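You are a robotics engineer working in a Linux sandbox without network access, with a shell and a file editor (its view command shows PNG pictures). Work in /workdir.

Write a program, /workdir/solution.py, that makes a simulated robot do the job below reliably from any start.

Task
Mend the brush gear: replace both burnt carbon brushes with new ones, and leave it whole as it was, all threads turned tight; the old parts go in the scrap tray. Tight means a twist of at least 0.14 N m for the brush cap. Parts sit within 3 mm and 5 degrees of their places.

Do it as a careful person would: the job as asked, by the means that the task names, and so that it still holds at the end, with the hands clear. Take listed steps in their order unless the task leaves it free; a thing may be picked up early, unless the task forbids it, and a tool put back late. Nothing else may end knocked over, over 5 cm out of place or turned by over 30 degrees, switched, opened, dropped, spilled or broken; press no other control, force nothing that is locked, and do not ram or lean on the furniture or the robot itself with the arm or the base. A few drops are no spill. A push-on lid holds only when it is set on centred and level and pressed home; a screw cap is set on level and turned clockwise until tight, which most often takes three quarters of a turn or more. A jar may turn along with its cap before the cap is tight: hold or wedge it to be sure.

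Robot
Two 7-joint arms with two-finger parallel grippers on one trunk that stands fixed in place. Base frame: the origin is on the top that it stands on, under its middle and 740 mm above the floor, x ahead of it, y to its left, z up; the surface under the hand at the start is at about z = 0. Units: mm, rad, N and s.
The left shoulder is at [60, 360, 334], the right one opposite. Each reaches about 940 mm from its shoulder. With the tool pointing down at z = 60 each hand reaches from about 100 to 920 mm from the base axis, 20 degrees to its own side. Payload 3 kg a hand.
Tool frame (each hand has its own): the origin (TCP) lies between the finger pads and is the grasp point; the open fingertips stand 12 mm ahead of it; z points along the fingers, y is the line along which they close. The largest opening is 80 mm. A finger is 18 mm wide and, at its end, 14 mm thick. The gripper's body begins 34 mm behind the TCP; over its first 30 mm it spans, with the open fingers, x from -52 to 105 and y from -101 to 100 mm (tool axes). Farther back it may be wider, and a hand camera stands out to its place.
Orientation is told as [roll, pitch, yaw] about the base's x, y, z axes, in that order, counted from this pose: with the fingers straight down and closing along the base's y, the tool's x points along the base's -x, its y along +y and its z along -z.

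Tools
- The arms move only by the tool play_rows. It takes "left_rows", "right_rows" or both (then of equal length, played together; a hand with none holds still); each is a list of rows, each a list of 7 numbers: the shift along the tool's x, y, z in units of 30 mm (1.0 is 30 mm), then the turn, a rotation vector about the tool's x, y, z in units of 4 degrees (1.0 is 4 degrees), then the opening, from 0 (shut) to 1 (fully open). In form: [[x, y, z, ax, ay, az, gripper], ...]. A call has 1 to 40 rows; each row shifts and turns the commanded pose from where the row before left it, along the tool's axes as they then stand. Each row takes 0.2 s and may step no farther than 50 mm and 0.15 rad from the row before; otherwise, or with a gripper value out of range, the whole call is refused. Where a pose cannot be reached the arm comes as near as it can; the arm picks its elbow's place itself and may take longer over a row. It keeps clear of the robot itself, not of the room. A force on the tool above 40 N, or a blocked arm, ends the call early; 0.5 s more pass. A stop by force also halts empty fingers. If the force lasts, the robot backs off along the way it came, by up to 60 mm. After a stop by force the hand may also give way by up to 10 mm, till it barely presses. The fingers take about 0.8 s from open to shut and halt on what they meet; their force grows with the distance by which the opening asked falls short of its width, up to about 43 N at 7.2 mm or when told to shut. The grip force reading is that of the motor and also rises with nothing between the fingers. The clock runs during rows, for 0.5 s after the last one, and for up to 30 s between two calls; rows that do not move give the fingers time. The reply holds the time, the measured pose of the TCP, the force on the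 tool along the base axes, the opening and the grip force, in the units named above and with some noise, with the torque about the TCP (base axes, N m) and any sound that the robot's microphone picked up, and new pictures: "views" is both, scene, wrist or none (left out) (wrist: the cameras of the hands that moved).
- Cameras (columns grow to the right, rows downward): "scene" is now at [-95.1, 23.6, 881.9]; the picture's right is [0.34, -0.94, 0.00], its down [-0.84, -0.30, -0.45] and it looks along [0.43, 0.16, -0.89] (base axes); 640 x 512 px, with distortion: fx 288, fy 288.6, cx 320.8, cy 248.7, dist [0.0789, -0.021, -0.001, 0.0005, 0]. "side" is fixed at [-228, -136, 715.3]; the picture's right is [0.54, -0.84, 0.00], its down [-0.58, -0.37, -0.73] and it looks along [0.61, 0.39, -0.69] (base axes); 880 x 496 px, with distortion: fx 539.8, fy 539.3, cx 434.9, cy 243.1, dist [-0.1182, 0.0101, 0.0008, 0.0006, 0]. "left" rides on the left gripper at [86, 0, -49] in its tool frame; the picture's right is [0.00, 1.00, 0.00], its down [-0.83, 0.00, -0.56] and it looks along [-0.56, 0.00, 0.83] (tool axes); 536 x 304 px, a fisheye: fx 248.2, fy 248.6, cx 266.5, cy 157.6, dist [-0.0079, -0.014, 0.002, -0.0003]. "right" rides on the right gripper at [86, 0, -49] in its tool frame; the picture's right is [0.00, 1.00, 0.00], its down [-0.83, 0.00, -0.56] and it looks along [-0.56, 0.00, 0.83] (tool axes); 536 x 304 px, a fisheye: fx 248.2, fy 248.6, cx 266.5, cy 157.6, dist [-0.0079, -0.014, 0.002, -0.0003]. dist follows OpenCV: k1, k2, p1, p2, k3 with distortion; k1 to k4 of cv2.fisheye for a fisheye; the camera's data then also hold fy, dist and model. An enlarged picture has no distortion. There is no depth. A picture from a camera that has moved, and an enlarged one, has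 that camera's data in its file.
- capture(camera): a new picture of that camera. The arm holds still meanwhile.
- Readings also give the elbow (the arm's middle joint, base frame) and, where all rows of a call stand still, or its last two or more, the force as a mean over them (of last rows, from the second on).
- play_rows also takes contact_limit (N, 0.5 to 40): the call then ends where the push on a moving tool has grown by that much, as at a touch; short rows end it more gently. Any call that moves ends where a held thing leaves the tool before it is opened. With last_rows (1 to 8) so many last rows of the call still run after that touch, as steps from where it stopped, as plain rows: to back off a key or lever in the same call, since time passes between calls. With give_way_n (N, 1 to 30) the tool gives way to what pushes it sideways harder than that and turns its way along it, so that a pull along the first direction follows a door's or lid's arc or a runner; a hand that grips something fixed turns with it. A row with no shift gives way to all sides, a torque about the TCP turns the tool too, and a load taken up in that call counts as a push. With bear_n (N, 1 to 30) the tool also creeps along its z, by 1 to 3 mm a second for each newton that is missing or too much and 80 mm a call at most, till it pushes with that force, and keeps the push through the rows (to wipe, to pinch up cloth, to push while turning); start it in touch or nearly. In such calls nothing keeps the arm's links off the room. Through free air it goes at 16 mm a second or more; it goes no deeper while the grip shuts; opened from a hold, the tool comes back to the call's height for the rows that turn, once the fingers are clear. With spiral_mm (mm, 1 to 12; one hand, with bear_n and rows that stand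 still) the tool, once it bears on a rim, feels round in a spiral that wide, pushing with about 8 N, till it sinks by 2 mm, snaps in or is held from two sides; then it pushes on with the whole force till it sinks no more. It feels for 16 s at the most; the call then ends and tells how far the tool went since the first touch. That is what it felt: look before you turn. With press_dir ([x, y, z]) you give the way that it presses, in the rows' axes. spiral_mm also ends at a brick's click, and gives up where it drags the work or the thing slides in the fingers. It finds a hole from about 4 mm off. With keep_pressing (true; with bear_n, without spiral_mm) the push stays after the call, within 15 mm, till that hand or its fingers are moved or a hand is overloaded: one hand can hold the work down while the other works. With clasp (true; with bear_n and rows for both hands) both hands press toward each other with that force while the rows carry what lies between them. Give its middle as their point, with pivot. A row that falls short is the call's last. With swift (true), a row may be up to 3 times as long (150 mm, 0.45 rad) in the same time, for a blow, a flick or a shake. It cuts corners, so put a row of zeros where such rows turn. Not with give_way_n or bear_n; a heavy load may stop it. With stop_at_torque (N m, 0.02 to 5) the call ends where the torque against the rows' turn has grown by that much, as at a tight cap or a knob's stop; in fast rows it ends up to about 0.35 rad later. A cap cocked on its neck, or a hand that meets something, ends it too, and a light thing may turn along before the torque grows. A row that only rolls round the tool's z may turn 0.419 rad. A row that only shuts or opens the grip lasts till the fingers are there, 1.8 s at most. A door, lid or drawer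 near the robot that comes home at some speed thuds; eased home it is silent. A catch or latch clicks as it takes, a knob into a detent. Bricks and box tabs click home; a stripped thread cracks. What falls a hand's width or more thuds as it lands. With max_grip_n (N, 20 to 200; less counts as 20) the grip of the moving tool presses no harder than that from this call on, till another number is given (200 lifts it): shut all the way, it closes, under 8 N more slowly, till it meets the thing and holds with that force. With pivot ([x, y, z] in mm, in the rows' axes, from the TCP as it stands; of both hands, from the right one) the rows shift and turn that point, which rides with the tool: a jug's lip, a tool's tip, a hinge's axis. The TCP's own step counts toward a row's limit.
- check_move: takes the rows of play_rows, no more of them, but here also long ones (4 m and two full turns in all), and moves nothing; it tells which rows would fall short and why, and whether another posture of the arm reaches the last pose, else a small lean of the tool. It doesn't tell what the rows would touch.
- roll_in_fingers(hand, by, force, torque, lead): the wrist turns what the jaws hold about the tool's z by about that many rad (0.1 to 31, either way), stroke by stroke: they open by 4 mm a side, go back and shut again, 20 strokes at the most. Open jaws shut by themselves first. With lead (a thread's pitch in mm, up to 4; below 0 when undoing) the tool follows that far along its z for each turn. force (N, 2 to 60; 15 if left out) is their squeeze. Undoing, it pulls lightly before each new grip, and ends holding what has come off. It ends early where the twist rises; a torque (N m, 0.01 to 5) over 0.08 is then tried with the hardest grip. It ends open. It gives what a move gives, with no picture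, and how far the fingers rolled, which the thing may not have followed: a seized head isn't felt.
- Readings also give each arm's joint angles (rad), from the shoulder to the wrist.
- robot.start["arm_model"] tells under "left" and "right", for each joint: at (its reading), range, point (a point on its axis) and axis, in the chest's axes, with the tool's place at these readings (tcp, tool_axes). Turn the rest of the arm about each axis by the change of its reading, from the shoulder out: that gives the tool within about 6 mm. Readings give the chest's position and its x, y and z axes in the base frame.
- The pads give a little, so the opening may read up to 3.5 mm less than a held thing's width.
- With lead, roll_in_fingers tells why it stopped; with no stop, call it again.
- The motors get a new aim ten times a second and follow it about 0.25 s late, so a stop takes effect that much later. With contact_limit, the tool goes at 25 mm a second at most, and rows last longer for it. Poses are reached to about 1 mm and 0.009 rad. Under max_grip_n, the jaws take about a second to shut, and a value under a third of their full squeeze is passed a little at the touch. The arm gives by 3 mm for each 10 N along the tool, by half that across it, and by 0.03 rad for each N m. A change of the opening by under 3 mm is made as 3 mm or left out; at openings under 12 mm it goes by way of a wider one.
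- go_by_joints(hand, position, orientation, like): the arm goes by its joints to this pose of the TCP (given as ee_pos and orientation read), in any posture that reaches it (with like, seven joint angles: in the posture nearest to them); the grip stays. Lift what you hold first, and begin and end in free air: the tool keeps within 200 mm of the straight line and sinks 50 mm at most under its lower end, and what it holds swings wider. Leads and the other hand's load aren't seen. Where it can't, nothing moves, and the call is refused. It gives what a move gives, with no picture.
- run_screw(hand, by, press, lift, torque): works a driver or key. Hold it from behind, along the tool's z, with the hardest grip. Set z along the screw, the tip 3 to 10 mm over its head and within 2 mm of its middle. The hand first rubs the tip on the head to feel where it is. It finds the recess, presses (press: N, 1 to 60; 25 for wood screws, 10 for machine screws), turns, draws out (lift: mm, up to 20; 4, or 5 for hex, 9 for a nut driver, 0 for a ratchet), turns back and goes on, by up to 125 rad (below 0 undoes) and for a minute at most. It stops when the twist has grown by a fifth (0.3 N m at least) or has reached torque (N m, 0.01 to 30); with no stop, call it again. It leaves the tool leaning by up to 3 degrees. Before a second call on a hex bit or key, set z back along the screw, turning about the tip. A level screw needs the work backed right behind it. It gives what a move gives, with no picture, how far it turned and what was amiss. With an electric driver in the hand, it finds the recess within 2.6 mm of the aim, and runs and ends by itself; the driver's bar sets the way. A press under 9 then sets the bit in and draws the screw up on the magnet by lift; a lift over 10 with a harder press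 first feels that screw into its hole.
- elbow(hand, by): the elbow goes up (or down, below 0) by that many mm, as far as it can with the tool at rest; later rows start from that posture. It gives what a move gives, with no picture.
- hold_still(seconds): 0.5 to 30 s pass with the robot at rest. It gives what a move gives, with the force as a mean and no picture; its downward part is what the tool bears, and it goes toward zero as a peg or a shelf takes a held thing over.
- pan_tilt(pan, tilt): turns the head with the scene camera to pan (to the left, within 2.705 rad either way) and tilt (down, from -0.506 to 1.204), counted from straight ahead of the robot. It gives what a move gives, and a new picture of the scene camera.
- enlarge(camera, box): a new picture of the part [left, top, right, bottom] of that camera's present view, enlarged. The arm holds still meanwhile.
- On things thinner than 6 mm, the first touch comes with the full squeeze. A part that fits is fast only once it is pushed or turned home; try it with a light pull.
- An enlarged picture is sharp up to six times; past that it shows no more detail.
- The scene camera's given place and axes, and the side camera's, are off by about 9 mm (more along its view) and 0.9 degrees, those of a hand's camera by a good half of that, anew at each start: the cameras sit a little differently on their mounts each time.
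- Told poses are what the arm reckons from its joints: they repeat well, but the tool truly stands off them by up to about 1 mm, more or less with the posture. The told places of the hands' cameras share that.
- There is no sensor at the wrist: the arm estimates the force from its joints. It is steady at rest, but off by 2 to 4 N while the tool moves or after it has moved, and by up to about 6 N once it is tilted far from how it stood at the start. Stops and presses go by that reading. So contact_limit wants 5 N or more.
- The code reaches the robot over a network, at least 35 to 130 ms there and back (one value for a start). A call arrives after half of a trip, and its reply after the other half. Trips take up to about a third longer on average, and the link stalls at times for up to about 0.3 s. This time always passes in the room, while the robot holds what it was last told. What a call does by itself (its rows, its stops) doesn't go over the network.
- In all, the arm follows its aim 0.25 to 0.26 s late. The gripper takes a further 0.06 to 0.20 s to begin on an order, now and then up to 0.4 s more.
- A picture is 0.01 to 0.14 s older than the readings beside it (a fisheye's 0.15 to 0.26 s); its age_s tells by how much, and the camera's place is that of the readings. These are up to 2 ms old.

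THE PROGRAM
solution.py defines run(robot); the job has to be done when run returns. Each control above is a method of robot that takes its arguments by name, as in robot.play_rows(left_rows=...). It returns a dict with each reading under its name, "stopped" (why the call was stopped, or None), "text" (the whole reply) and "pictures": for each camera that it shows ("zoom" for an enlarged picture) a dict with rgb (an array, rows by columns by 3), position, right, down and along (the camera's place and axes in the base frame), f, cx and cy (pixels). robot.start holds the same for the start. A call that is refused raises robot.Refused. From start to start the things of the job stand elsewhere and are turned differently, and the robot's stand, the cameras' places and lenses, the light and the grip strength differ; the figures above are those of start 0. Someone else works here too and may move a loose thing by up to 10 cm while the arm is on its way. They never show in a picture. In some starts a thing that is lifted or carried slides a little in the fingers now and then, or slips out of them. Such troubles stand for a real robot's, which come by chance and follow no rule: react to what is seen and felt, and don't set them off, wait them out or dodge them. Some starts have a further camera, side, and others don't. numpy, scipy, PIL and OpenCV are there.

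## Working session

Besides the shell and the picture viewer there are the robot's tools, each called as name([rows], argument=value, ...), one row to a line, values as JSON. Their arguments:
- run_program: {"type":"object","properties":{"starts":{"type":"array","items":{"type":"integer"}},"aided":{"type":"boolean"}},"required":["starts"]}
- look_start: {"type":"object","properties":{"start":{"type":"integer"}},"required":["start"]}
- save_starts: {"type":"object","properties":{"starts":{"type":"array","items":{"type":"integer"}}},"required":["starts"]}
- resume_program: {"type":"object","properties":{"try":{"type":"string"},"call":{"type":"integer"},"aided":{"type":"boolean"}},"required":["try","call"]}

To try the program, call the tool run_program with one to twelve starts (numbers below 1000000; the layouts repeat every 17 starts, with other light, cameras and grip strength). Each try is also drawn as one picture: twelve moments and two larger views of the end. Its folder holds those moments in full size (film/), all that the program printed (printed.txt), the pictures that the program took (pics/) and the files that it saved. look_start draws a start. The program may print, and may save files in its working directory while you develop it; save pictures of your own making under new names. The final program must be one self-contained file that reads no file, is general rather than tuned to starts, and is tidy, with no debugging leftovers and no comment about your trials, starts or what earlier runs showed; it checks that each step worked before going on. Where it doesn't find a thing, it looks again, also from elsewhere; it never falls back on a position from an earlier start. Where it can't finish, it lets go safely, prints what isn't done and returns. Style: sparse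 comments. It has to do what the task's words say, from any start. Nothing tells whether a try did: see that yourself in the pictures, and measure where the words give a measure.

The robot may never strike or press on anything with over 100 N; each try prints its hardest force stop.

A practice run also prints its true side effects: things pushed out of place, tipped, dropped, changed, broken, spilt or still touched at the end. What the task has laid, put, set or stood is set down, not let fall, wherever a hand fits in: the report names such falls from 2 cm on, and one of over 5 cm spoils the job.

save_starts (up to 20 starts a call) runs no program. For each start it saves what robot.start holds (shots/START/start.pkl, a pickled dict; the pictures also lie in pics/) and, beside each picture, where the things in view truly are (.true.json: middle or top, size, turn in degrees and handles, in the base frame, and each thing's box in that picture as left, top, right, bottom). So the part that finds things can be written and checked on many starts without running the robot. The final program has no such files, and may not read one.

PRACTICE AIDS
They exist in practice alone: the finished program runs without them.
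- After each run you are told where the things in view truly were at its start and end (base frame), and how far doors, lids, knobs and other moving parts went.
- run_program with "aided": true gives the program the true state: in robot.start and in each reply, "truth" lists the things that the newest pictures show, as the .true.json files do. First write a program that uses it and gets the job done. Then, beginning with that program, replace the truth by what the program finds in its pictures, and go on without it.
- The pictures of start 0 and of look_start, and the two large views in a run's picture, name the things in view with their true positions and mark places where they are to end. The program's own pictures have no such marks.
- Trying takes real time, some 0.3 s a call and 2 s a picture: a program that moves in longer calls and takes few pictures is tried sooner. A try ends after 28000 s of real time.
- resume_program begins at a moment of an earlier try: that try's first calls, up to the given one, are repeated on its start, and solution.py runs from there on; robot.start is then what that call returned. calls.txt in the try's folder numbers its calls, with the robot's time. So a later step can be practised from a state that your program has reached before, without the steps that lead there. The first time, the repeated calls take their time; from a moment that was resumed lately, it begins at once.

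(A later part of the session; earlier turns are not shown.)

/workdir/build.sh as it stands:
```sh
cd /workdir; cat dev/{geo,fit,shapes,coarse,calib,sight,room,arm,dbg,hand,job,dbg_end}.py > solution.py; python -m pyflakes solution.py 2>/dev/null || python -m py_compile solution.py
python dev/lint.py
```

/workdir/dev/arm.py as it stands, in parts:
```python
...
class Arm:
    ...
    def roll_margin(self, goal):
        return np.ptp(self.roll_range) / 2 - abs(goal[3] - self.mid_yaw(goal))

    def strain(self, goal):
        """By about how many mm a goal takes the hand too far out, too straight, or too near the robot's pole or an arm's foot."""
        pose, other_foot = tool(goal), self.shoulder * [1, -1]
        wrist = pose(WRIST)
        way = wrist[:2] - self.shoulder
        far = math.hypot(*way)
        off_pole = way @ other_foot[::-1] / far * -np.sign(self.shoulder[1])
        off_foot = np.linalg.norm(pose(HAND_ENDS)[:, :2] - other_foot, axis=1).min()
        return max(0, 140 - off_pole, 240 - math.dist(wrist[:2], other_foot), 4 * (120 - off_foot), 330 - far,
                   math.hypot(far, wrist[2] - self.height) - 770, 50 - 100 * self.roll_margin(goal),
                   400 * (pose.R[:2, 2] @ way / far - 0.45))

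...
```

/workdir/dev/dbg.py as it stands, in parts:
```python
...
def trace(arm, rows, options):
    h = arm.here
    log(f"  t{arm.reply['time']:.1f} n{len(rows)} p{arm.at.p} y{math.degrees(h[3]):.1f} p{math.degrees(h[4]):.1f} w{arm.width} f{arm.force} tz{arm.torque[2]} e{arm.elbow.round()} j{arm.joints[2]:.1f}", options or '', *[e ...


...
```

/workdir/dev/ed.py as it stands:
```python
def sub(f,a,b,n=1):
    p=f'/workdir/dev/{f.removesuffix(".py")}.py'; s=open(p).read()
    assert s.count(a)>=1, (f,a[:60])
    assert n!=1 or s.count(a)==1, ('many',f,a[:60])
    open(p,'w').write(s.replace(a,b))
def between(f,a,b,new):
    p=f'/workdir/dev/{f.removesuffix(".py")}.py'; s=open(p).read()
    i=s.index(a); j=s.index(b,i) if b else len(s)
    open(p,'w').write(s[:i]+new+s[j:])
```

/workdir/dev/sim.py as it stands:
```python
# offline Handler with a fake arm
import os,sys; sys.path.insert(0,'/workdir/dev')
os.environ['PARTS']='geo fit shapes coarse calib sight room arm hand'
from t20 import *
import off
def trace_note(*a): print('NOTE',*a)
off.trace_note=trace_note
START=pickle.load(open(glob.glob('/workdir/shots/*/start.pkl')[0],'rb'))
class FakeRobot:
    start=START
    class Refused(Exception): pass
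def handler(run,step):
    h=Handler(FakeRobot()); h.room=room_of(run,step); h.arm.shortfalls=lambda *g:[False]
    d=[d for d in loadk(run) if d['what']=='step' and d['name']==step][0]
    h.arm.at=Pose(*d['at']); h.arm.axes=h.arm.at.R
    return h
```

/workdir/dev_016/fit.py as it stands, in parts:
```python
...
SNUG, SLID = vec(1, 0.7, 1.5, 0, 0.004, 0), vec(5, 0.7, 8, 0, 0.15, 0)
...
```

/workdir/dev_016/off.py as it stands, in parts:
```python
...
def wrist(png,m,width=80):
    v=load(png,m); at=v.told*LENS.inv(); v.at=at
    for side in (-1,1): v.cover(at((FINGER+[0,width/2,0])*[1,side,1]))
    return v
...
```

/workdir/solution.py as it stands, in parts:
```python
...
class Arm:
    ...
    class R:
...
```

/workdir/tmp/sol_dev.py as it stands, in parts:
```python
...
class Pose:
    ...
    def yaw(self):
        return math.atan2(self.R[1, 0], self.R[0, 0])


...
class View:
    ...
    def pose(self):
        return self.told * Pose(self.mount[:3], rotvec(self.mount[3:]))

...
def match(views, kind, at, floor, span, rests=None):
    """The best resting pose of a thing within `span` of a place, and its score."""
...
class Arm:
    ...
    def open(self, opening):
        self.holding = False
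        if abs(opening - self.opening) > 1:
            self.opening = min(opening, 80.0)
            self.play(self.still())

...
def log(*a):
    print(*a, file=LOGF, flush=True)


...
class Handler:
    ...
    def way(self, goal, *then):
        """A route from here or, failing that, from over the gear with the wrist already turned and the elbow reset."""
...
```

```bash
cd /workdir/dev; python - <<'E'
from ed import *
sub('arm.py','''        way = wrist[:2] - self.shoulder
        far = math.hypot(*way)
        off_pole = way @ other_foot[::-1] / far * -np.sign(self.shoulder[1])
''','''        way = wrist - [*self.shoulder, self.height]
        far, span = math.hypot(*way[:2]), np.linalg.norm(way)
        off_pole = way[:2] @ other_foot[::-1] / far * -np.sign(self.shoulder[1])
''')
sub('arm.py','''                   math.hypot(far, wrist[2] - self.height) - 770, 50 - 100 * self.roll_margin(goal),
                   400 * (pose.R[:2, 2] @ way / far - 0.45))''','''                   span - 770, 50 - 100 * self.roll_margin(goal), 400 * (pose.R[:, 2] @ way / span - 0.3))''')
E
cd ..; bash build.sh; cd dev; cat off.py | head -20; (timeout 560 python t35.py 2 b > ../tmp/a.txt 2>&1 &) ; timeout 560 python t35.py 3 b > ../tmp/b.txt 2>&1; sleep 5; cat ../tmp/a.txt ../tmp/b.txt
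```

```text
attr? 1081 job __dict__
unused: ['VERBOSE', 'TRUTH']
# offline helpers
import json, glob, os, re, sys, time
import numpy as np, cv2
for f in os.environ.get('PARTS','geo fit shapes coarse calib sight room arm').split():
    exec(open(f'/workdir/dev/{f}.py').read())
np.set_printoptions(suppress=True, precision=2, linewidth=200)
def load(png, mount=None):
    d=json.load(open(png[:-4]+'.json')); d['rgb']=cv2.imread(png)[...,::-1]
    return View(d, mount)
def draw(view, shape, pose, img=None, k=2, col=(0,255,0)):
    if img is None: img=cv2.resize(np.ascontiguousarray(view.pic['rgb'][...,::-1]),None,fx=k,fy=k,interpolation=cv2.INTER_CUBIC)
    pts,px,n,s=outline(view,shape,pose)
    for p in px: cv2.circle(img,tuple(((p+0.5)*k*16-8).astype(int)),16,col,-1,cv2.LINE_AA,4)
    return img
def tile(ims,cols,out='/workdir/tmp/m.png'):
    h=max(i.shape[0] for i in ims); w=max(i.shape[1] for i in ims)
    ims=[cv2.copyMakeBorder(i,0,h-i.shape[0],0,w-i.shape[1],0) for i in ims]
    while len(ims)%cols: ims.append(np.zeros_like(ims[0]))
    cv2.imwrite(out,np.vstack([np.hstack(ims[k:k+cols]) for k in range(0,len(ims),cols)]))
GC={1:(325.3,99),2:(325.3,99),4:(325.3,99),9:(325.3,99),5:(254.6,28.3),3:(219.2,-7.1)}
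L0 2 [104 181   6] OK 7s y94p0 @264,39,94s0 y-26p48 @160,148,23s31 y144p0
L2 1 [31 83 10] OK 8s y102p12 @301,75,98s0 y-33p48 @322,-176,23s33 y-33p0
L4 2 [ 82 185  10] OK 8s y188p0 @301,74,98s0 y88p48 @322,-176,23s0 y-52p0
L6 1 [ -8 100   6] OK 24s y108p18 @264,40,94s4 y13p48 @106,166,23s0 y153p-12
L8 2 [ 17 193  10] OK 14s guard y75p0 @286,382,19s13 y63p-12 @265,37,98s0 y3p48 @178,166,23s0 y223p0
L10 1 [-96  85   6] OK 10s guard y75p0 @340,-194,19s4 y-26p0 @316,87,94s0 y34p48 @160,148,23s31 y144p0
L12 1 [105 217   6] OK 22s y202p-12 @314,90,94s0 y82p48 @214,-194,23s0 y202p-25
L14 1 [-36 175   6] OK 6s y185p0 @315,90,94s0 y5p48 @160,148,23s9 y135p0
L16 1 [-66 170   6] OK 22s y214p0 @316,88,94s0 y34p48 @394,382,23s12 y224p12
L1 2 [110 343   6] the hand cannot get at a new brush 10s 
L3 1 [25 85  6] OK 8s guard y45p0 @394,310,19s0 y-35p-12 @245,17,94s0 y15p48 @196,166,23s8 y145p0
L5 2 [196 194   6] OK 20s y117p0 @230,5,94s0 guard y75p0 @286,382,19s13 y117p0 @142,148,6s23 y37p48 @214,166,23s0 y147p0
L7 2 [-42 224   6] OK 15s guard y75p0 @268,220,19s0 y109p-12 @88,112,6s40 y34p48 @556,184,23s7 y-46p0
L9 2 [-51 104  10] OK 9s y131p12 @299,75,98s0 y-29p48 @322,-176,23s0 y-49p0
L11 2 [55 81 10] OK 30s guard y75p0 @286,-140,19s15 y-20p-12 @267,38,98s0 y90p48 @142,184,23s0 y150p-12
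L13 1 [159 191  10] OK 20s y103p0 @316,88,98s0 y83p48 @196,256,23s0 y113p-12
L15 2 [ 85 193   6] OK 20s y153p-12 @264,38,94s0 y13p48 @160,274,23s0 y153p-25
```

```bash
cd /workdir/dev; python - <<'E'
from ed import *
sub('arm.py','400 * (pose.R[:, 2] @ way / span - 0.3)','800 * (pose.R[:, 2] @ way / span - 0.3)')
sub('dbg.py','''j{arm.joints[2]:.1f}"''','''j{arm.joints[2]:.1f},{arm.joints[4]:.1f},{arm.joints[5]:.1f}"''')
E
cd ..; bash build.sh
```

```text
attr? 1081 job __dict__
unused: ['TRUTH', 'VERBOSE']
```

run_program(starts=[1,72,77,70], aided=true)

```text
start 1: the program ran to its end; ended at 776 s after 532 calls; force stops 2, the hardest at 40 N; side effects: none; picture: runs/054_start1/film.png
truly, at the start (base frame, mm): new carbon brush middle [231.0, 426.0, 23.0], turned 59.0 degrees; new carbon brush middle [340.0, 293.0, 23.0], turned 44.0 degrees; brush guard middle [325.0, 99.0, 104.0], turned -135.0 degrees; scrap top [487.0, 224.0, 4.0], turned -30.0 degrees; leaflet middle [639.0, 59.0, 133.0], turned -130.0 degrees; yellow coil middle [559.0, 495.0, 12.0], turned -116.0 degrees; blue coil middle [626.0, 569.0, 12.0], turned -150.0 degrees; scrap tray middle [487.0, 224.0, 15.0], turned -30.0 degrees; blue coil middle [626.0, 428.0, 12.0], turned -139.0 degrees; red coil middle [689.0, 499.0, 12.0], turned -155.0 degrees
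truly, at the end (base frame, mm): new carbon brush middle [301.0, 74.0, 81.0], turned 46.0 degrees; new carbon brush middle [350.0, 124.0, 81.0], turned -134.0 degrees; brush guard middle [325.0, 99.0, 104.0], turned -134.0 degrees; burnt carbon brush middle [514.0, 208.0, 27.0], turned -134.0 degrees; burnt carbon brush middle [467.0, 237.0, 27.0], turned -134.0 degrees; scrap top [487.0, 225.0, 4.0], turned -30.0 degrees; scrap tray middle [487.0, 225.0, 15.0], turned -30.0 degrees; leaflet middle [639.0, 59.0, 133.0], turned -130.0 degrees
test lane [ 38. -98.  60.] 0
lost new brush [414.2  64.  121.7] yaw-130.7 z[ 28. -24.  93.] 320.1
found new brush [425.7  53.7  10. ] yaw-129.4 z[ 77. -63.   0.] 340.8
lane local [  37. -107.   10.]
slid new brush 492.2
MISS new brush
slid guard 711.2
MISS guard
slid guard 734.7
MISS guard
end 776.1

start 72: the program ran to its end; ended at 661 s after 444 calls; force stops 0; side effects: none; picture: runs/054_start72/film.png
truly, at the start (base frame, mm): new carbon brush middle [225.0, 216.0, 23.0], turned -112.0 degrees; new carbon brush middle [255.0, 184.0, 23.0], turned 30.0 degrees; brush guard middle [325.0, 99.0, 104.0], turned -135.0 degrees; scrap top [485.0, 221.0, 4.0], turned 169.0 degrees; leaflet middle [596.0, 25.0, 133.0], turned -140.0 degrees; scrap tray middle [485.0, 221.0, 15.0], turned 169.0 degrees; yellow coil middle [559.0, 495.0, 12.0], turned -116.0 degrees; blue coil middle [626.0, 428.0, 12.0], turned -139.0 degrees
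truly, at the end (base frame, mm): new carbon brush middle [300.0, 74.0, 81.0], turned -135.0 degrees; new carbon brush middle [350.0, 124.0, 81.0], turned 45.0 degrees; brush guard middle [325.0, 99.0, 104.0], turned -135.0 degrees; burnt carbon brush middle [511.0, 215.0, 27.0], turned -135.0 degrees; burnt carbon brush middle [460.0, 225.0, 27.0], turned -135.0 degrees; scrap top [485.0, 221.0, 4.0], turned 169.0 degrees; scrap tray middle [485.0, 221.0, 15.0], turned 169.0 degrees; leaflet middle [596.0, 25.0, 133.0], turned -140.0 degrees
LOST a part has slipped from the fingers
lost guard [322.8  99.  136.1] yaw45.3 z[  0.  -0. 100.] 73.9
found guard [323.2  98.7  95.4] yaw45.2 z[  0.   0. 100.] 90.4
test lane [ 39. -86.  60.] 2
lost new brush [406.3  72.3 121.8] yaw-139.1 z[ 24. -28.  93.] 318.4
found new brush [414.2  51.4  10. ] yaw-145.6 z[ 57. -82.   0.] 339.4
lane local [ 30. -98.  10.]
end 661.2

start 77: the program ran to its end; ended at 634 s after 409 calls; force stops 0; side effects: none; picture: runs/054_start77/film.png
truly, at the start (base frame, mm): new carbon brush middle [215.0, 138.0, 23.0], turned -101.0 degrees; new carbon brush middle [330.0, 239.0, 23.0], turned -20.0 degrees; brush guard middle [325.0, 99.0, 104.0], turned -135.0 degrees; scrap top [518.0, 227.0, 4.0], turned 132.0 degrees; leaflet middle [655.0, 48.0, 133.0], turned -129.0 degrees; yellow coil middle [559.0, 495.0, 12.0], turned -116.0 degrees; blue coil middle [626.0, 428.0, 12.0], turned -139.0 degrees; blue coil middle [626.0, 569.0, 12.0], turned -150.0 degrees; red coil middle [689.0, 499.0, 12.0], turned -155.0 degrees; hand nut middle [668.0, 350.0, 8.0], turned -135.0 degrees; scrap tray middle [518.0, 227.0, 15.0], turned 132.0 degrees; connection board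 middle [757.0, 403.0, 9.0], turned -135.0 degrees
truly, at the end (base frame, mm): new carbon brush middle [300.0, 74.0, 81.0], turned -135.0 degrees; new carbon brush middle [350.0, 124.0, 81.0], turned 45.0 degrees; brush guard middle [325.0, 99.0, 104.0], turned -135.0 degrees; burnt carbon brush middle [540.0, 205.0, 27.0], turned -135.0 degrees; burnt carbon brush middle [502.0, 247.0, 27.0], turned -135.0 degrees; scrap top [518.0, 227.0, 4.0], turned 132.0 degrees; scrap tray middle [518.0, 227.0, 15.0], turned 132.0 degrees; leaflet middle [655.0, 48.0, 133.0], turned -129.0 degrees
test lane [ 39. -95.  60.] 0
lost new brush [412.5  64.1 121. ] yaw56.5 z[ 31. -20.  93.] 297.4
found new brush [431.1  54.5  10. ] yaw56.3 z[ 83. -55.   0.] 317.6
lane local [  42. -106.   10.]
end 633.7

start 70: the program ran to its end; ended at 796 s after 546 calls; force stops 0; side effects: none; picture: runs/054_start70/film.png
truly, at the start (base frame, mm): new carbon brush middle [259.0, 173.0, 23.0], turned 34.0 degrees; new carbon brush middle [384.0, 428.0, 23.0], turned -92.0 degrees; brush guard middle [325.0, 99.0, 104.0], turned -135.0 degrees; scrap top [512.0, 263.0, 4.0], turned 54.0 degrees; leaflet middle [550.0, -36.0, 133.0], turned -120.0 degrees; yellow coil middle [559.0, 495.0, 12.0], turned -116.0 degrees; blue coil middle [626.0, 428.0, 12.0], turned -139.0 degrees; scrap tray middle [512.0, 263.0, 15.0], turned 54.0 degrees; blue coil middle [626.0, 569.0, 12.0], turned -150.0 degrees
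truly, at the end (base frame, mm): new carbon brush middle [350.0, 124.0, 81.0], turned 45.0 degrees; new carbon brush middle [301.0, 74.0, 81.0], turned 45.0 degrees; brush guard middle [325.0, 99.0, 104.0], turned -135.0 degrees; burnt carbon brush middle [498.0, 241.0, 27.0], turned -135.0 degrees; burnt carbon brush middle [523.0, 272.0, 27.0], turned -75.0 degrees; scrap top [512.0, 263.0, 4.0], turned 54.0 degrees; leaflet middle [550.0, -36.0, 133.0], turned -120.0 degrees; scrap tray middle [512.0, 263.0, 15.0], turned 54.0 degrees
test lane [ 35. -91.  60.] 0
lost new brush [409.9  63.4 120.3] yaw-144.3 z[ 22. -30.  93.] 310.4
found new brush [420.8  43.7  10. ] yaw-146.2 z[ 56. -83.   0.] 332.1
lane local [  30. -107.   10.]
end 795.8
```

```bash
cd /workdir; for r in runs/054_*; do grep -o "j-\?[0-9.]*,-\?[0-9.]*,-\?[0-9.]*" $r/log.txt | tr -d j | awk -F, 'BEGIN{m=9}{a=$2<0?-$2:$2; if(a>M)M=a; if($3<m)m=$3}END{print M,m}'; done; grep -n "GRIP.*guard\|GRIP.*SLID\|hardest\|above 40\|overload" runs/054_start1/log.txt | sed 's/  */ /g' | cut -c1-200; grep -n "stopped" runs/054_start1/log.txt | grep -v "changed by\|torque" | sed 's/  */ /g' | cut -c1-260
```

```text
1 -0.0
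1.1 0.2
1.0 0.0
1.0 0.1
338:GRIP 344 new brush [ 4.4 0. 20.3] -> [0. 0. 0.] 0.0 0.52 0.71 SLID [298.1 74.7 135.4] yaw46.4 z[ 0. 0. 100.] TRUE [298.0, 74.0, 135.0] yaw47.0 tilt1
470:GRIP 483 guard [-0.3 -0. 36.5] -> [0. 0. 0.] 0.0 0.30 0.46 SLID [323.5 99.5 146.9] yaw46.6 z[ -0. 0. 100.] TRUE [325.0, 101.0, 157.0] yaw-134.0 tilt0
487:GRIP 502 guard [-0.1 -0. 36.1] -> [0. 0. 0.] 0.0 0.27 0.46 SLID [323.3 99.3 147.5] yaw46.3 z[ -0. 0. 100.] TRUE [324.0, 100.0, 158.0] yaw-134.0 tilt0
504:GRIP 521 guard [ 0.3 -0. 37.3] -> [-0.1 -0.2 0.6] -0.0 0.34 0.45 [323.2 99.5 146.9] yaw46.4 z[ -0. 0. 100.] TRUE [325.0, 100.0, 158.0] yaw-134.0 tilt0
281: t427.4 n2 p[349.2 122.8 101.5] y46.2 p-0.1 w19.2 f[-1.6 -0.4 1.2] tz-0.08 e[ 163. -187. 591.] j-0.0,0.0,0.6 {'bear_n': 10, 'spiral_mm': 3, 'press_dir': [-0.004464168799975863, 1.4024864774656302e-16, 0.9999900355488179]} the right tool went since the firs
362: t527.2 n2 p[299.6 74.7 102.2] y136.3 p0.1 w11.8 f[-2.3 -0.4 -0.3] tz-0.13 e[ 148. -222. 617.] j0.1,-0.1,0.5 {'bear_n': 10, 'spiral_mm': 3, 'press_dir': [-0.0018397437512018503, 1.1186532802401668e-17, 0.9999983076700327]} the right tool went since the fir
```

```bash
cd /workdir; cat dev/{sight,room}.py
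```

```text
FAINT, LIKELY, FAIR, SURE = 0.15, 0.22, 0.36, 0.5


def hues(rgb, tint):
    """Brightness, redness and yellowness as against the table top."""
    c = rgb / tint.astype(np.float32)
    return c.mean(-1), np.log(c[..., 0] / c[..., 1]), np.log(c[..., 1] / c[..., 2])


def paint(view, tint):
    light, red, yellow = hues(view.soft, tint)
    view.colour = {
        "dark": ramp(light, 0.8, 0.62) * ramp(abs(red), 0.2, 0.12) * ramp(yellow, 0.15, 0.03),
        "brass": np.maximum(ramp(yellow, 0.1, 0.3), ramp(view.soft[..., 0], 235, 250)),
        "red": ramp(red, 0.18, 0.3) * ramp(yellow, 0.1, 0.0),
        "rust": ramp(light, 0.68, 0.54) * ramp(red, 0.03, 0.09) * ramp(red, 0.33, 0.26) * ramp(yellow, 0.1, 0.03),
        "soot": ramp(light, 0.85, 0.7) * ramp(abs(red - 0.03), 0.12, 0.08) * ramp(abs(yellow), 0.16, 0.1),
    }


def bare_table(view, tint):
    light, red, yellow = hues(cv2.GaussianBlur(view.soft, (0, 0), 1.5), tint)
    slope = np.linalg.norm(view.slope, axis=-1)
    even = (slope < max(0.035, 4.5 * view.grain)) & (light > 0.45) & (abs(red) < 0.1) & (abs(yellow - 0.03) < 0.15)
    even = cv2.morphologyEx((even * view.clear).astype(np.uint8), cv2.MORPH_OPEN, np.ones((3, 3)))
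    _, label = cv2.connectedComponents(even, connectivity=4)
    area = np.bincount(label.ravel())
    keep = (area > 400) & (np.bincount(label.ravel(), yellow.ravel()) > -0.085 * area)
    keep[0] = False
    return cv2.morphologyEx(keep[label].astype(np.uint8), cv2.MORPH_CLOSE, np.ones((3, 3))) > 0


def depth_of(view, solids, grow=0.0):
    """For each pixel, the depth of the nearest of some (shape, pose) pairs."""
    depth = np.full((view.h, view.w), 1e4, np.float32)
    for shape, pose in solids:
        eye = pose.inv() * view.pose
        for part in shape:
            px = view.project(pose(part.corners))
            (x0, y0), (x1, y1) = np.clip([px.min(0) - 30, px.max(0) + 30], 0, [view.w, view.h]).astype(int)
            rays = np.dstack([(grid(x0, x1, y0, y1, 1, 0)[..., :2] - view.c) / view.f, np.ones((x1 - x0, y1 - y0))])
            keep = slice(None) if len(part.normals) < 12 else np.r_[:len(part.normals) - 2:4, -2, -1]
            rate = (rays @ (part.normals[keep] @ eye.R).T).astype(np.float32)
            t = (part.offsets + grow - part.normals @ eye.p)[keep].astype(np.float32) / np.where(rate == 0, 1e-9, rate)
            enter, leave = np.where(rate < 0, t, 0).max(-1), np.where(rate >= 0, t, 1e4).min(-1)
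            depth[y0:y1, x0:x1] = np.minimum(depth[y0:y1, x0:x1], np.where(enter < leave, enter, 1e4).T)
    return depth


def likeness(view, kind, pose, shifts):
    """How well a view shows a thing at each shift of its pose, and how much of it would be in sight."""
    pts, _, normal, _ = outline(view, kind.shape, pose)
    if len(pts) < 8:
        return np.zeros(len(shifts)), np.zeros(len(shifts))
    px, seen = view.shows(pose(pts) + shifts[:, None])
    edges = (ramp(edge_strength(view, px, normal), view.grain, view.grain + 0.1) * seen).sum(1) / (seen.sum(1) + 4)
    score = edges
    for part in kind.shape:
        skin = faces(view, kind.shape, part, pose) if part.colour else ()
        if len(skin):
            px, part_seen = view.shows(pose(skin) + shifts[:, None])
            share = ((sample(view.colour[part.colour], px) * part_seen).sum(1) + 0.5) / (part_seen.sum(1) + 1)
            mere_stripe = part is not kind.shape[0] and pose.R[2, 2] < 0.5
            score = score * (0.5 + 0.5 * share if mere_stripe else share)
    return score, seen.mean(1) * min(1.0, len(pts) / len(kind.shape[0].marks) * 3)


def rate(views, kind, pose, shifts=np.zeros((1, 3))):
    score, weight = np.array([likeness(view, kind, pose, shifts) for view in views]).transpose(1, 0, 2)
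    return (score * weight ** 2).sum(0) / ((weight ** 2).sum(0) + 0.1)


def seeds(views, kind, rest, pts, off_plate):
    """For each cell of a grid, how much the views agree that a thing rests there."""
    def votes(colour, heights):
        total, count = 0, 0.3 * len(heights)
        for z in heights:
            for view in views:
                px, seen = view.shows(pts + z * UP)
                total, count = total + sample(view.colour[colour], px) * seen, count + seen
        return total / count

    pose = kind.resting(0, 0, 0, 0, kind.rests[rest])
    score, half, colours = 1.0, np.zeros(2), set()
    for part in kind.shape:
        box = pose(part.corners)
        if part.colour and np.hypot(*box.mean(0)[:2]) < 5:
            low, high = box[:, 2].min(), box[:, 2].max()
            score = score * votes(part.colour, [high] if high - low < 5 else low + (high - low) * vec(0.3, 0.8))
            half, colours = np.maximum(half, np.ptp(box, axis=0)[:2] / 2), colours | {part.colour}
    if colours == {"dark"}:
        score = score * off_plate
    return stamp(score, 2 * kind.step, half, np.arange(0, math.pi, rad(15)))[0]


def match(views, kind, at, floor, span, rests=None):
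    """The best resting pose of a thing within `span` of a place, and its score."""
    def sharpness(view):
        _, seen = view.shows(at + np.outer([floor + 10, floor + 45], UP))
        return seen.any() * view.f / np.linalg.norm(view.pose.p - at)

    views = sorted((view for view in views if sharpness(view) > 0), key=sharpness, reverse=True)[:4]
    if not views:
        return None, 0.0
    coarse = [view.coarser(1.6 / kind.step / sharpness(view)) for view in views[:3]]
    shifts = grid(-span, span + 0.1, -span, span + 0.1, kind.step, 0).reshape(-1, 3)
    tries = []
    for rest in range(len(kind.rests)) if rests is None else rests:
        reach = np.linalg.norm((kind.corners @ kind.rests[rest].T)[:, :2], axis=1).max()
        options = []
        for yaw in np.arange(0, max(kind.period[rest], 0.01), min(rad(15), 3.5 * kind.step / reach)):
            pose = kind.resting(at[0], at[1], floor, yaw, kind.rests[rest])
            score = rate(coarse, kind, pose, shifts)
            options.append((score.max(), pose.moved(shifts[score.argmax()])))
        tries += sorted(options, key=lambda o: -o[0])[:2]
    top = max(score for score, _ in tries)
    poses = [fit(views, kind.shape, pose, span=2 * kind.step)[0] for score, pose in tries if score >= 0.7 * top]
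    return max(((pose, rate(views, kind, pose)[0]) for pose in poses), key=lambda found: found[1])


def search(views, kind, room, middle, radius, count, under):
    """Where the views may show `count` things of a kind: poses with their scores, the likeliest first."""
    pts = grid(-radius, radius, -radius, radius, 2 * kind.step, 0) + vec(middle[0], middle[1], 0)
    pts[..., 2] = room.floor(pts)
    off_plate = ~room.on_plate(pts, 12) | (pts[..., 2] > PLATE_TOP)
    possible = room.bound[tuple(np.moveaxis(room.index(pts), -1, 0))] < under
    for other in room.things:
        if other.kind is kind and other.pose is not None:
            possible &= np.linalg.norm((pts - other.pose.p)[..., :2], axis=-1) > kind.size
    found = []
    for rest in range(len(kind.rests)):
        if sum(score > SURE for _, score in found) >= count:
            break
        hint = seeds(views, kind, rest, pts, off_plate) * possible
        for _ in range(3 + 2 * count):
            for pose, score in found:
                hint[np.linalg.norm((pts - pose.p)[..., :2], axis=-1) < kind.size * (score > SURE)] = 0
            cell = np.unravel_index(hint.argmax(), hint.shape)
            if hint[cell] < 0.15 or sum(score > SURE for _, score in found) >= count:
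                break
            at = pts[cell]
            pose, score = match(views, kind, at * [1, 1, 0], at[2], 0.45 * kind.size, [rest])
            trace_seed(kind, rest, at, hint[cell], pose, score)
            hint[np.linalg.norm(pts - at, axis=-1) < 0.7 * kind.size] = 0
            if score > LIKELY:
                found.append((pose, score))
    best = []
    for pose, score in sorted(found, key=lambda f: -f[1]):
        if all(np.linalg.norm((pose.p - other.p)[:2]) > 0.8 * kind.size for other, _ in best):
            best.append((pose, score))
    return best[:count + 2]


def in_hand(view, kind, grip):
    """A held thing's pose in a view given in the tool's frame; None if it has slid from `grip`."""
    coarse = [view.coarser(130 / view.f)]
    shifts = grid(-12, 13, -12, 13, 1, 0)[..., [0, 2, 1]].reshape(-1, 3)
    stayed = rate(coarse, kind, grip, shifts[np.linalg.norm(shifts, axis=1) < 1.5]).max()
    best = max(rate(coarse, kind, Pose((0, 0, 0), rotvec([0, rad(a), 0])) * grip, shifts).max() for a in range(-24, 25, 3))
    trace_hand(stayed, best)
    return fit([view], kind.shape, grip, SNUG, 2)[0] if best < 1.3 * stayed + 0.03 else None


CELL, TALL, LOW, LEAFLET_SLOPE = 3.0, 400.0, 34.0, 1.85
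LEVELS = (300, 260, 220, 190, 160, 130, 110, 90, 75, 60, 50, 40, 32, 25, 18, 12, 6, 0)
PALM = np.array([(x, y, z) for x, z in ((-32, -90), (-28, -60), (-21, -34), (-7, -34), (7, -34), (21, -34), (28, -60), (32, -90))
                 for y in np.linspace(-101, 101, 18)]
                + [(x, y, z) for x, z in ((-53, -80), (-53, -62), (-53, -44), (-41, -44), (-31, -44), (45, -80), (58, -74),
                                          (72, -62), (84, -50), (96, -48), (105, -57), (112, -68), (108, -84))
                   for y in (-19, -6, 6, 19)]
                + [(r * math.cos(a), r * math.sin(a), z) for r, z in ((60, -115), (60, -150), (60, -185), (60, -230), (60, -280))
                   for a in np.radians(np.arange(0, 360, 15))], float)
WRIST_JOINT = np.array([rot_z(a) @ [88, 0, 0] for a in np.radians(np.arange(0, 360, 20))])
TIP = np.array([(x, y, 12) for x in range(-9, 10, 3) for y in (0, 4, 7, 10, 14)], float)
SHANK = np.array([(x, y, z) for x in range(-10, 11, 4)
                  for y, z in ((4, 2), (14, 2), (4, -7), (16, -7), (9, -16), (20, -16), (24, -25), (28, -33))], float)


def upright(pose):
    return pose.R[2, 2] > 0.7


def lying(pose):
    return abs(pose.R[2, 2]) < 0.7


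class Thing:
    """A loose thing: where it rests (None while it is held or lost), and its seat in the gear if it has one."""

    def __init__(self, kind, pose, seat=None):
        self.kind, self.pose, self.seat, self.moves = kind, pose, seat, 0

    @property
    def seated(self):
        return self.seat is not None and upright(self.pose) and (abs(self.pose.p - self.seat.p) < (6, 6, 15)).all()


class Room:
    """The gear, the loose things of the job, and a bound on the height of everything else."""

    def __init__(self, gear, tint, shoulder):
        self.gear, self.tint, self.shoulder, self.things = gear, tint, shoulder, []
        self.holders = [gear * flat(u, 0, 0, 0) for u in HOLDERS]
        self.cells = grid(-200, 950, -500, 800, CELL, 0)
        # What is not seen counts as tall behind the gear, where the leaflets stand, but not round the arm's own foot.
        behind = (gear.local(self.cells)[..., 1] < PLATE[2]) & (np.linalg.norm(self.cells[..., :2] - shoulder, axis=-1) > 280)
        self.bound = np.where(behind, TALL, LOW).astype(np.float32)
        self.bound[self.on_plate(self.cells, 4)] = 0

    def add(self, kind, pose, seat=None):
        self.things.append(Thing(kind, pose, seat))
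        return self.things[-1]

    def on_plate(self, pts, grow=0.0):
        return over(FRAME[0], self.gear, pts, grow)

    def floor(self, pts):
        """The height at which a thing would rest."""
        floor = np.maximum(PLATE_TOP * self.on_plate(pts), DECK_TOP * over(FRAME[1], self.gear, pts))
        for tray in self.things:
            if tray.kind is TRAY and tray.pose is not None:
                floor = np.maximum(floor, TRAY_FLOOR * over(TRAY.shape[0], tray.pose, pts))
        return floor

    def solids(self, but=None):
        loose = [(t.kind.shape, t.pose) for t in self.things if t.pose is not None and t is not but]
        return [(FRAME, self.gear)] + [(HOLDER, pose) for pose in self.holders] + loose

    def prepare(self, views, but=None):
        """Marks in each view its colours and what the known things hide."""
        for view in views:
            paint(view, self.tint)
            view.depth, view.levels = depth_of(view, self.solids(but)), {1: view}
        return views

    def carve(self, view):
        """Lowers the bound wherever the view sees through to the bare table or to a known thing."""
        free = depth_of(view, self.solids(), 2.5)
        free[free > 9e3] = 0
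        small = [(t.kind.shape, t.pose) for t in self.things if t.pose is not None and t.kind.size < 35 and t.pose.p[2] < 40]
        free[bare_table(view, self.tint) | (depth_of(view, small, 5) < 9e3)] = 1e4
        free = cv2.erode(free * view.clear, np.ones((2, 2)))
        cells = np.nonzero(self.bound > 0)
        pts, low = self.cells[cells], self.bound[cells]
        for z in LEVELS:
            left = np.flatnonzero(low > z)
            at = pts[left] + z * UP
            far = view.pose.local(at)[:, 2]
            low[left[(far > 20) & (far < 900) & (far < sample(free, view.project(at), cv2.INTER_NEAREST))]] = z
        self.bound[cells] = low

    def trim_leaflet(self):
        """Finds the foot of the leaflet that leans back behind the gear, and bounds the heights by its slope."""
        at = self.gear.local(self.cells)[..., :2]
        near = (abs(at - (130, -175)) < (200, 110)).all(-1)
        lines = []
        for a in np.radians(np.arange(-24, 25)):
            back = (at - (130, 0)) @ vec(math.sin(a), -math.cos(a))
            row = (back[near] / CELL).astype(int).clip(0)
            bare = np.bincount(row, self.bound[near] == 0) / np.maximum(np.bincount(row), 100)
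            edge = np.correlate(bare, np.r_[np.full(4, 1 / 4), np.full(8, -1 / 8)])
            lines.append((edge.max(), back - (edge.argmax() + 4) * CELL))
        edge, back = max(lines, key=lambda line: line[0])
        if edge > 0.6:
            card = np.where(at[..., 0] < 340, np.maximum(LOW, LEAFLET_SLOPE * (back + 6)), TALL)
            self.bound = np.minimum(self.bound, card).astype(np.float32)

    def index(self, pts):
        at = np.round((pts[..., :2] - self.cells[0, 0, :2]) / CELL).astype(np.int32)
        return np.clip(at, 0, np.array(self.bound.shape) - 1)

    def heights(self, but=None):
        top = self.bound.copy()
        for shape, pose in self.solids(but):
            for part in shape:
                box, layer = pose(part.corners), np.zeros_like(top)
                cv2.fillConvexPoly(layer, cv2.convexHull(self.index(box)[:, ::-1].astype(np.int32)), float(box[:, 2].max()))
                top = np.maximum(top, layer)
        return top

    def gauge(self, opening, load=None, but=None, margin=0):
        """A function that tells how far the hand and its load are above everything at a goal."""
        top = self.heights(but)
        tips, shanks = (np.vstack([(pts + [0, opening / 2, 0]) * [1, side, 1] for side in (-1, 1)]) for pts in (TIP, SHANK))
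        sets = [(tips, margin), (shanks, margin + 3), (PALM, margin + 8)] + ([] if load is None else [(load, margin + 3)])
        sets = [(pts, cv2.dilate(top, disc(grow))) for pts, grow in sets]
        under_arm = cv2.dilate(top, disc(45))

        def gap(goal):
            pose = tool(goal)
            back = np.r_[self.shoulder - goal[:2], 0] / math.dist(self.shoulder, goal[:2])
            # The wrist's joint faces the elbow, give or take the elbow's drift.
            facing = WRIST_JOINT @ pose.R.T @ (back + 0.75 * UP)
            joint = pose(WRIST + WRIST_JOINT[facing > (0.95 if margin < 0 else 0.6) * facing.max()]) - 60 * UP
            parts = [(pose(pts), under) for pts, under in sets] + [(np.r_[joint, joint + 80 * back + 50 * UP], under_arm)]
            return min((at[:, 2] - under[tuple(self.index(at).T)]).min() for at, under in parts)

        return gap

    def open_places(self):
        """Places on the bare table, and the room round each."""
        room = cv2.distanceTransform((self.heights() < 1).astype(np.uint8), cv2.DIST_L2, 5)[::6, ::6] * CELL
        return self.cells[::6, ::6][room > 0], room[room > 0]


def over(part, pose, pts, grow=0.0):
    at = pose.local(pts)[..., :2]
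    return ((at > part.corners.min(0)[:2] - grow) & (at < part.corners.max(0)[:2] + grow)).all(-1)


def disc(radius):
    return cv2.getStructuringElement(cv2.MORPH_ELLIPSE, (2 * round(max(0, radius) / CELL) + 1,) * 2)
```

```bash
cd /workdir; cat > dev/t60.py <<'E'
import glob,re,sys,numpy as np
rows=[]
for f in sorted(glob.glob('/workdir/runs/0[4-9]*/log.txt')):
    for l in open(f):
        if l.startswith('GRIP'):
            m=re.match(r'GRIP (\d+) ([a-z ]+?) \[.*?\] -> \[(.*?)\] (\S+) (\S+) (\S+) (SLID)? ?\[(.*?)\] yaw(\S+) z\[(.*?)\] ?(TRUE \[(.*?)\] yaw(\S+) tilt(\d+))?',l)
            if not m: continue
            try: st,be=float(m[5]),float(m[6])
            except: continue
            p=np.array(m[8].split(),float); t=np.array(m[12].split(','),float) if m[12] else None
            rows.append((f.split('/')[-2],m[1],m[2],st,be,bool(m[7]),None if t is None else (t-p).round(1),m[14]))
import collections
print(collections.Counter((r[2],r[5]) for r in rows))
for r in rows:
    if r[5] or r[4]>1.25*r[3]: print(*r)
E
python dev/t60.py
```

```text
Counter({('new brush', False): 89, ('brush cap', False): 85, ('guard', False): 42, ('guard', True): 7, ('new brush', True): 4, ('brush cap', True): 1})
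040_start1 180 new brush 0.49 0.69 True [ 1.2 -0.7 -0.6] 0
040_start11 159 new brush 0.52 0.68 False [ 0.5 -0.3  0.2] 0
040_start11 694 guard 0.43 0.65 True [-0.2 -0.5  5.3] 0
040_start3 599 guard 0.37 0.47 False [ 1.   0.2 10.6] 0
042_start52 179 new brush 0.39 0.5 False [-1.   2.6  0.5] 1
042_start54 190 brush cap 0.34 0.43 False [ 0.3 -0.6 -0.7] 0
042_start54 274 guard 0.28 0.58 True [-1.3 -0.4 10.7] 0
046_start62 198 new brush 0.5 0.65 False [-1.4  0.2  0.6] 1
046_start62 335 guard 0.28 0.43 True [ 0.3  0.1 10.3] 0
046_start62 354 guard 0.3 0.44 True [-0.1  0.4 10.7] 0
046_start62 373 guard 0.36 0.45 False [ 0.2 -0.1 11.2] 0
046_start66 230 new brush 0.49 0.69 True [-0.6  0.4 -2. ] 0
047_start83 306 brush cap 0.2 0.38 True [ -0.2   0.3 -11.1] 0
049_start63 244 new brush 0.51 0.69 True [-0.9  0.5 -2.7] 1
051_start83 409 guard 0.39 0.62 True [0.  0.2 5.2] 0
052_start31 354 new brush 0.55 0.71 False [-2.4  1.9 -3.6] 0
052_start83 648 guard 0.46 0.58 False [-0.4  0.3 10.8] 0
052_start84 400 brush cap 0.35 0.44 False [-0.3 -1.4 -0.9] 0
054_start1 344 new brush 0.52 0.71 True [-0.1 -0.7 -0.4] 1
054_start1 483 guard 0.3 0.46 True [ 1.5  1.5 10.1] 0
054_start1 502 guard 0.27 0.46 True [ 0.7  0.7 10.5] 0
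054_start1 521 guard 0.34 0.45 False [ 1.8  0.5 11.1] 0
054_start70 420 new brush 0.48 0.61 False [-1.1 -0.3 -0.1] 0
054_start70 442 brush cap 0.36 0.45 False [-0.8 -0.6  0.1] 0
```

```bash
cd /workdir; cat dev/t32.py | head -50; ls runs/054_start1/pics | grep -E "^(483|344|502)"; grep -n "^GEAR" runs/054_start1/log.txt runs/046_start62/log.txt runs/042_start54/log.txt runs/054_start7*/log.txt | sed 's/  */ /g' | cut -c1-220; cat dev/calib.py
```

```text
from sim import *
def at_event(run, what, n=-1):
    K=loadk(run); d=[d for d in K if d['what']==what][n]; b=[d for d in K if 'bound' in d][0]
    h=Handler(FakeRobot()); room=room_at(d); room.bound=b['bound'].astype(np.float32); h.room=room
    h.arm.shortfalls=lambda *g:[False]; h.arm.at=Pose(*d['at']); h.arm.axes=h.arm.at.R
    return h
if __name__=='__main__':
  ims=[]
  for s in (4,10,11):
    h=at_event(f'/workdir/runs/037_start{s}','found')
    cap=[t for t in h.room.things if t.kind is CAP and lying(t.pose)][0]
    ims.append(gmap(h.room))
    for name in ('slanted_grips','level_grips'):
        for cost,goal in getattr(h,name)(cap):
            if abs(goal[4])>0.3 and name[0]=='l' or cost>0.3: continue
            op=2*round(spanned(cap,goal)/2)+12
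            print(s,name,round(cost,1),goal[:3],np.degrees(goal[3:]),op,round(leeway(h.room.gauge(op,but=cap),goal),1),round(h.arm.roll_margin(goal),2),round(h.arm.strain(goal)))
  tile(ims,3)
runs/054_start1/log.txt:28:GEAR guard [322.7 100. 0. ] yaw46.4 z[ 0. 0. 100.] TRUE [325.0, 99.0, 104.0] yaw-135.0 tilt0 [-8.3 -1.2 9.3 4.1 10.9 -7.5]
runs/046_start62/log.txt:28:GEAR guard [291.3 63. 0. ] yaw45.0 z[ 0. 0. 100.] TRUE [290.0, 64.0, 104.0] yaw-135.0 tilt0 [-1.3 -2.8 5.5 -3.8 -0.4 0.5]
runs/042_start54/log.txt:12:GEAR guard [217. -7.9 0. ] yaw45.0 z[ 0. 0. 100.] TRUE [219.0, -7.0, 104.0] yaw-135.0 tilt0 [ 2.2 2.6 2.3 -0.3 -4.8 -0.4]
runs/054_start70/log.txt:28:GEAR guard [324. 98. 0.] yaw45.0 z[ 0. 0. 100.] TRUE [325.0, 99.0, 104.0] yaw-135.0 tilt0 [ 2. 6.7 2. -13.1 -3.6 5.3]
runs/054_start72/log.txt:27:GEAR guard [323.3 98.8 0. ] yaw45.2 z[ 0. 0. 100.] TRUE [325.0, 99.0, 104.0] yaw-135.0 tilt0 [ 2.1 3.4 6.2 -4.1 1.8 -3.1]
runs/054_start77/log.txt:28:GEAR guard [326. 99.6 0. ] yaw45.0 z[ 0. 0. 100.] TRUE [325.0, 99.0, 104.0] yaw-135.0 tilt0 [-1. -0.8 0.4 -7.5 9.6 -0.2]


def calibrate(ring, others, mount, rough):
    """Finds the gear and, in `mount`, the camera's error; `ring` are views that differ by a roll of the hand."""
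    seen = []
    for view in ring:
        start = spot_gear(view, rough)
        if start is not None:
            pose, share = fit([view.coarser(0.5)], GEAR, start, FREE, 9)
            pose, share = fit([view], GEAR, pose, FREE, 3)
            if share > 0.5:
                seen.append((view, pose))
    if len(seen) < 3:
        return None
    pts = np.vstack([part.corners for part in GEAR[1:]])

    def misses(x):
        gear, own = flat(x[0], x[1], 0, x[2]), Pose(x[3:6], rotvec(x[6:]))
        return np.r_[np.ravel([view.project(gear(pts), view.told * own) - view.project(pose(pts)) for view, pose in seen]),
                     x[3:6] / 6, x[6:] / 0.01]

    x = least_squares(misses, np.r_[rough.p[:2], rough.yaw, mount], loss="soft_l1", x_scale="jac").x
    mount[:] = x[3:]
    gear, _ = fit(ring + others, GEAR, flat(x[0], x[1], 0, x[2]), vec(5, 5, 0, 0, 0, 0.05), 5, mount)
    gear, share = fit(ring, GEAR, gear, vec(5, 5, 0, 0.001, 0.001, 0), 2.5, mount)
    return flat(*gear.p, gear.yaw) if share > 0.5 else None
```

```bash
cd /workdir; grep -h "^GEAR" runs/0[3-5]*/log.txt | sed 's/  */ /g; s/z\[[^]]*\]//; s/tilt0//' | awk '{print}' | python -c "
import sys,re,numpy as np
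R=[]
for l in sys.stdin:
    m=re.match(r'GEAR guard \[(.*?)\] yaw(\S+) +TRUE \[(.*?)\] yaw\S+ +\[(.*?)\]',l)
    if m:
        p=np.array(m[1].split(),float); t=np.array(m[3].split(','),float); mt=np.array(m[4].split(),float)
        R.append((round(p[0]-t[0],1),round(p[1]-t[1],1),float(m[2]),*mt))
R=np.unique(np.array(R),axis=0); np.set_printoptions(suppress=True,precision=1,linewidth=200)
print(len(R),R.std(0)); print(R[np.argsort(-abs(R[:,2]-45))[:6]])
"; ls runs/054_start1/pics | head -20 | tr '\n' ' '; cat dev/fit.py
```

```text
93 [1.1 0.9 0.2 3.  2.8 6.7 6.1 5.9 6. ]
[[ -2.3   1.   46.4  -8.3  -1.2   9.3   4.1  10.9  -7.5]
 [ -1.4   0.9  45.5  -2.5  -4.2   3.3  -2.3  -0.2  -4. ]
 [  1.3   0.1  45.5   1.1  -6.   -4.6  -4.8   6.4   5.3]
 [ -1.3   1.4  45.3  -2.9  -0.1 -11.9 -11.8  -2.9 -11.2]
 [  0.4   1.   45.3   2.4   1.7  -6.1  -6.7  -3.7  -4.4]
 [  0.8   0.6  45.3   0.9  -1.5  -0.6  -4.4   7.5  -4.3]]
000_left.json 000_left.png 000_right.json 000_right.png 000_scene.json 000_scene.png 000_side.json 000_side.png 010_zoom.json 010_zoom.png 016_zoom.json 016_zoom.png 022_zoom.json 022_zoom.png 027_zoom.json 027_zoom.png 031_zoom.json 031_zoom.png 037_zoom.json 037_zoom.png 

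class Prism:
    """A convex upright solid; `edges` names those that a picture shows, `colour` how its faces look."""

    def __init__(self, corners, z0, z1, edges="top side foot", colour=None, step=3.0):
        a = np.column_stack([corners, np.zeros(len(corners))])
        b = np.roll(a, -1, 0)
        length = np.linalg.norm(b - a, axis=1)
        along = (b - a) / length[:, None]
        out = np.cross(along, UP)
        self.normals = np.vstack([out, UP, -UP])
        self.offsets = np.r_[(out * a).sum(1), z1, -z0]
        self.corners = np.vstack([a + z0 * UP, a + z1 * UP])
        sharp = "crease" in edges
        rim, post = UP * (not sharp), UP * (not sharp or len(a) > 8)
        marks = []
        for i in range(len(a)):
            for t in spread(length[i], step):
                if "top" in edges:
                    marks.append([a[i] + t * along[i] + z1 * UP, along[i], UP, out[i], rim])
                if "foot" in edges:
                    marks.append([a[i] + t * along[i] + z0 * UP, along[i], -UP, out[i], rim])
            if "side" in edges:
                marks += [[a[i] + (z0 + t) * UP, UP, out[i - 1], out[i], post] for t in spread(z1 - z0, step)]
        self.marks = np.array(marks).reshape(-1, 5, 3)
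        self.colour = colour
        middle = a.mean(0)
        skin = [(a[i] + t * along[i] + (z0 + h) * UP, out[i])
                for i in range(len(a)) for t in spread(length[i], 2 * step) for h in spread(z1 - z0, 2 * step)]
        skin += [(middle + k * (p - middle) + z * UP, way)
                 for p in a for k in (0.3, 0.6) for z, way in ((z0, -UP), (z1, UP))]
        self.skin = np.array(skin)

    def hides(self, pts, eye):
        room = self.offsets - 0.4 - pts @ self.normals.T
        rate = (eye - pts) @ self.normals.T
        t = room / np.where(np.abs(rate) < 1e-9, 1e-9, rate)
        return np.where(rate < 0, t, 0).max(1) < np.where(rate >= 0, t, 1).min(1)


def spread(length, step):
    count = max(1, round(length / step))
    return (np.arange(count) + 0.5) * length / count


def block(x0, x1, y0, y1, z0, z1, *more):
    return Prism([(x0, y0), (x1, y0), (x1, y1), (x0, y1)], z0, z1, *more)


def drum(x, radius, z0, z1, *more):
    a = np.radians(np.arange(0, 360, 7.5))
    return Prism(np.column_stack([x + radius * np.cos(a), radius * np.sin(a)]), z0, z1, *more)


def facing(marks, eye):
    ray = eye - marks[:, 0]
    one, two = (ray * marks[:, 2]).sum(-1) > 0, (ray * marks[:, 3]).sum(-1) > 0
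    return np.where(marks[:, 4, 2] > 0, one ^ two, one | two)


def outline(view, shape, pose):
    """The edge points of a shape that a view shows: points, pixels, normals and pixels per mm."""
    eye = pose.local(view.pose.p)
    marks = np.vstack([part.marks for part in shape])
    marks = marks[facing(marks, eye)]
    for part in shape:
        marks = marks[~part.hides(marks[:, 0], eye)]
    px, ok = view.shows(pose(marks[:, 0]))
    way = view.project(pose(marks[:, 0] + 0.2 * marks[:, 1])) - px
    normal = way[:, ::-1] * [1, -1] / (np.linalg.norm(way, axis=1, keepdims=True) + 1e-9)
    scale = view.f / np.linalg.norm(marks[:, 0] - eye, axis=1)
    return marks[ok, 0], px[ok], normal[ok], scale[ok]


def faces(view, shape, part, pose):
    eye = pose.local(view.pose.p)
    pts, normal = part.skin[:, 0], part.skin[:, 1]
    pts = pts[((eye - pts) * normal).sum(1) > 0.2 * np.linalg.norm(eye - pts, axis=1)]
    for other in shape:
        pts = pts[~other.hides(pts, eye)]
    return pts


def edge_strength(view, px, normal):
    """Relative change of colour across the given normals."""
    slope = sample(view.slope, px)
    across = slope[..., :3] * normal[..., :1] + slope[..., 3:] * normal[..., 1:]
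    return np.linalg.norm(across, axis=-1)


def find_edges(view, px, normal, span):
    steps = np.linspace(-1, 1, 25)
    way = normal[:, None] * (span[:, None] * steps)[..., None]
    side = normal[:, None, ::-1] * [1, -1]
    strength = np.mean([edge_strength(view, px[:, None] + way + k * side, normal[:, None]) for k in (-1.5, 0, 1.5)], 0)
    peak = (strength[:, 1:-1] >= strength[:, :-2]) & (strength[:, 1:-1] > strength[:, 2:])
    best = (np.sqrt(strength[:, 1:-1]) * peak * np.exp(-0.7 * steps[1:-1] ** 2)).argmax(1) + 1
    a, b, c = (strength[np.arange(len(px)), best + k] for k in (-1, 0, 1))
    at = steps[best] + np.clip(0.5 * (a - c) / np.minimum(a - 2 * b + c, -1e-9), -0.5, 0.5) * (steps[1] - steps[0])
    return px + normal * (at * span)[:, None], np.clip(b / (4 * view.grain) - 0.5, 0, 1) * peak.any(1)


def nudged(pose, change):
    return Pose(pose.p + change[:3], rotvec(change[3:]) @ pose.R)


ON_TABLE = vec(30, 30, 0, 0, 0, 0.5)
SNUG = vec(1, 0.7, 1.5, 0, 0.004, 0)
SEATED = vec(0.5, 0.5, 6, 0, 0, 0)
FREE = vec(10, 10, 10, 0.15, 0.15, 0.15)


def fit(views, shape, pose, freedom=ON_TABLE, span=3.0, mount=None):
    """Moves a shape's edges onto those in the views; returns its pose and the share that matches."""
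    prior = np.r_[freedom, vec(6, 6, 6, 0.012, 0.012, 0.012) * (mount is not None)]
    free = np.flatnonzero(prior)
    x = np.r_[np.zeros(6), np.zeros(6) if mount is None else mount]
    share = 0.0
    for reach in span * vec(1, 1, 0.7, 0.5, 0.35, 0.25, 0.2):
        found = []
        for view in views:
            pts, px, normal, scale = outline(view, shape, nudged(pose, x[:6]))
            if len(pts) > 3:
                wide = np.maximum(reach * scale, 2.5)
                found.append((view, pts, normal, wide, *find_edges(view, px, normal, wide)))
        if not found:
            return pose, 0.0

        def misses(x):
            at = nudged(pose, x[:6])
            own = Pose(x[6:9], rotvec(x[9:]))
            return np.concatenate([((v.project(at(pts), None if mount is None else v.told * own) - to) * n).sum(1)
                                   for v, pts, n, _, to, _ in found])

        wide, trust = (np.concatenate([f[k] for f in found]) for k in (3, 5))
        miss = misses(x)
        slope = np.column_stack([(misses(x + 1e-3 * prior * (np.arange(12) == k)) - miss) * 1e3 for k in free])
        move = np.zeros(len(free))
        for _ in range(5):
            left = miss + slope @ move
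            weight = trust / (1 + (left / (0.3 * wide)) ** 2) ** 2 / wide ** 2
            move = -np.linalg.solve(slope.T @ (slope * weight[:, None]) + np.eye(len(free)),
                                    slope.T @ (weight * miss) + x[free] / prior[free])
        x[free] += move * prior[free]
        if mount is not None:
            mount[:] = x[6:]
        share = np.mean(trust * (np.abs(left) < 0.5 * wide))
    return nudged(pose, x[:6]), share
```

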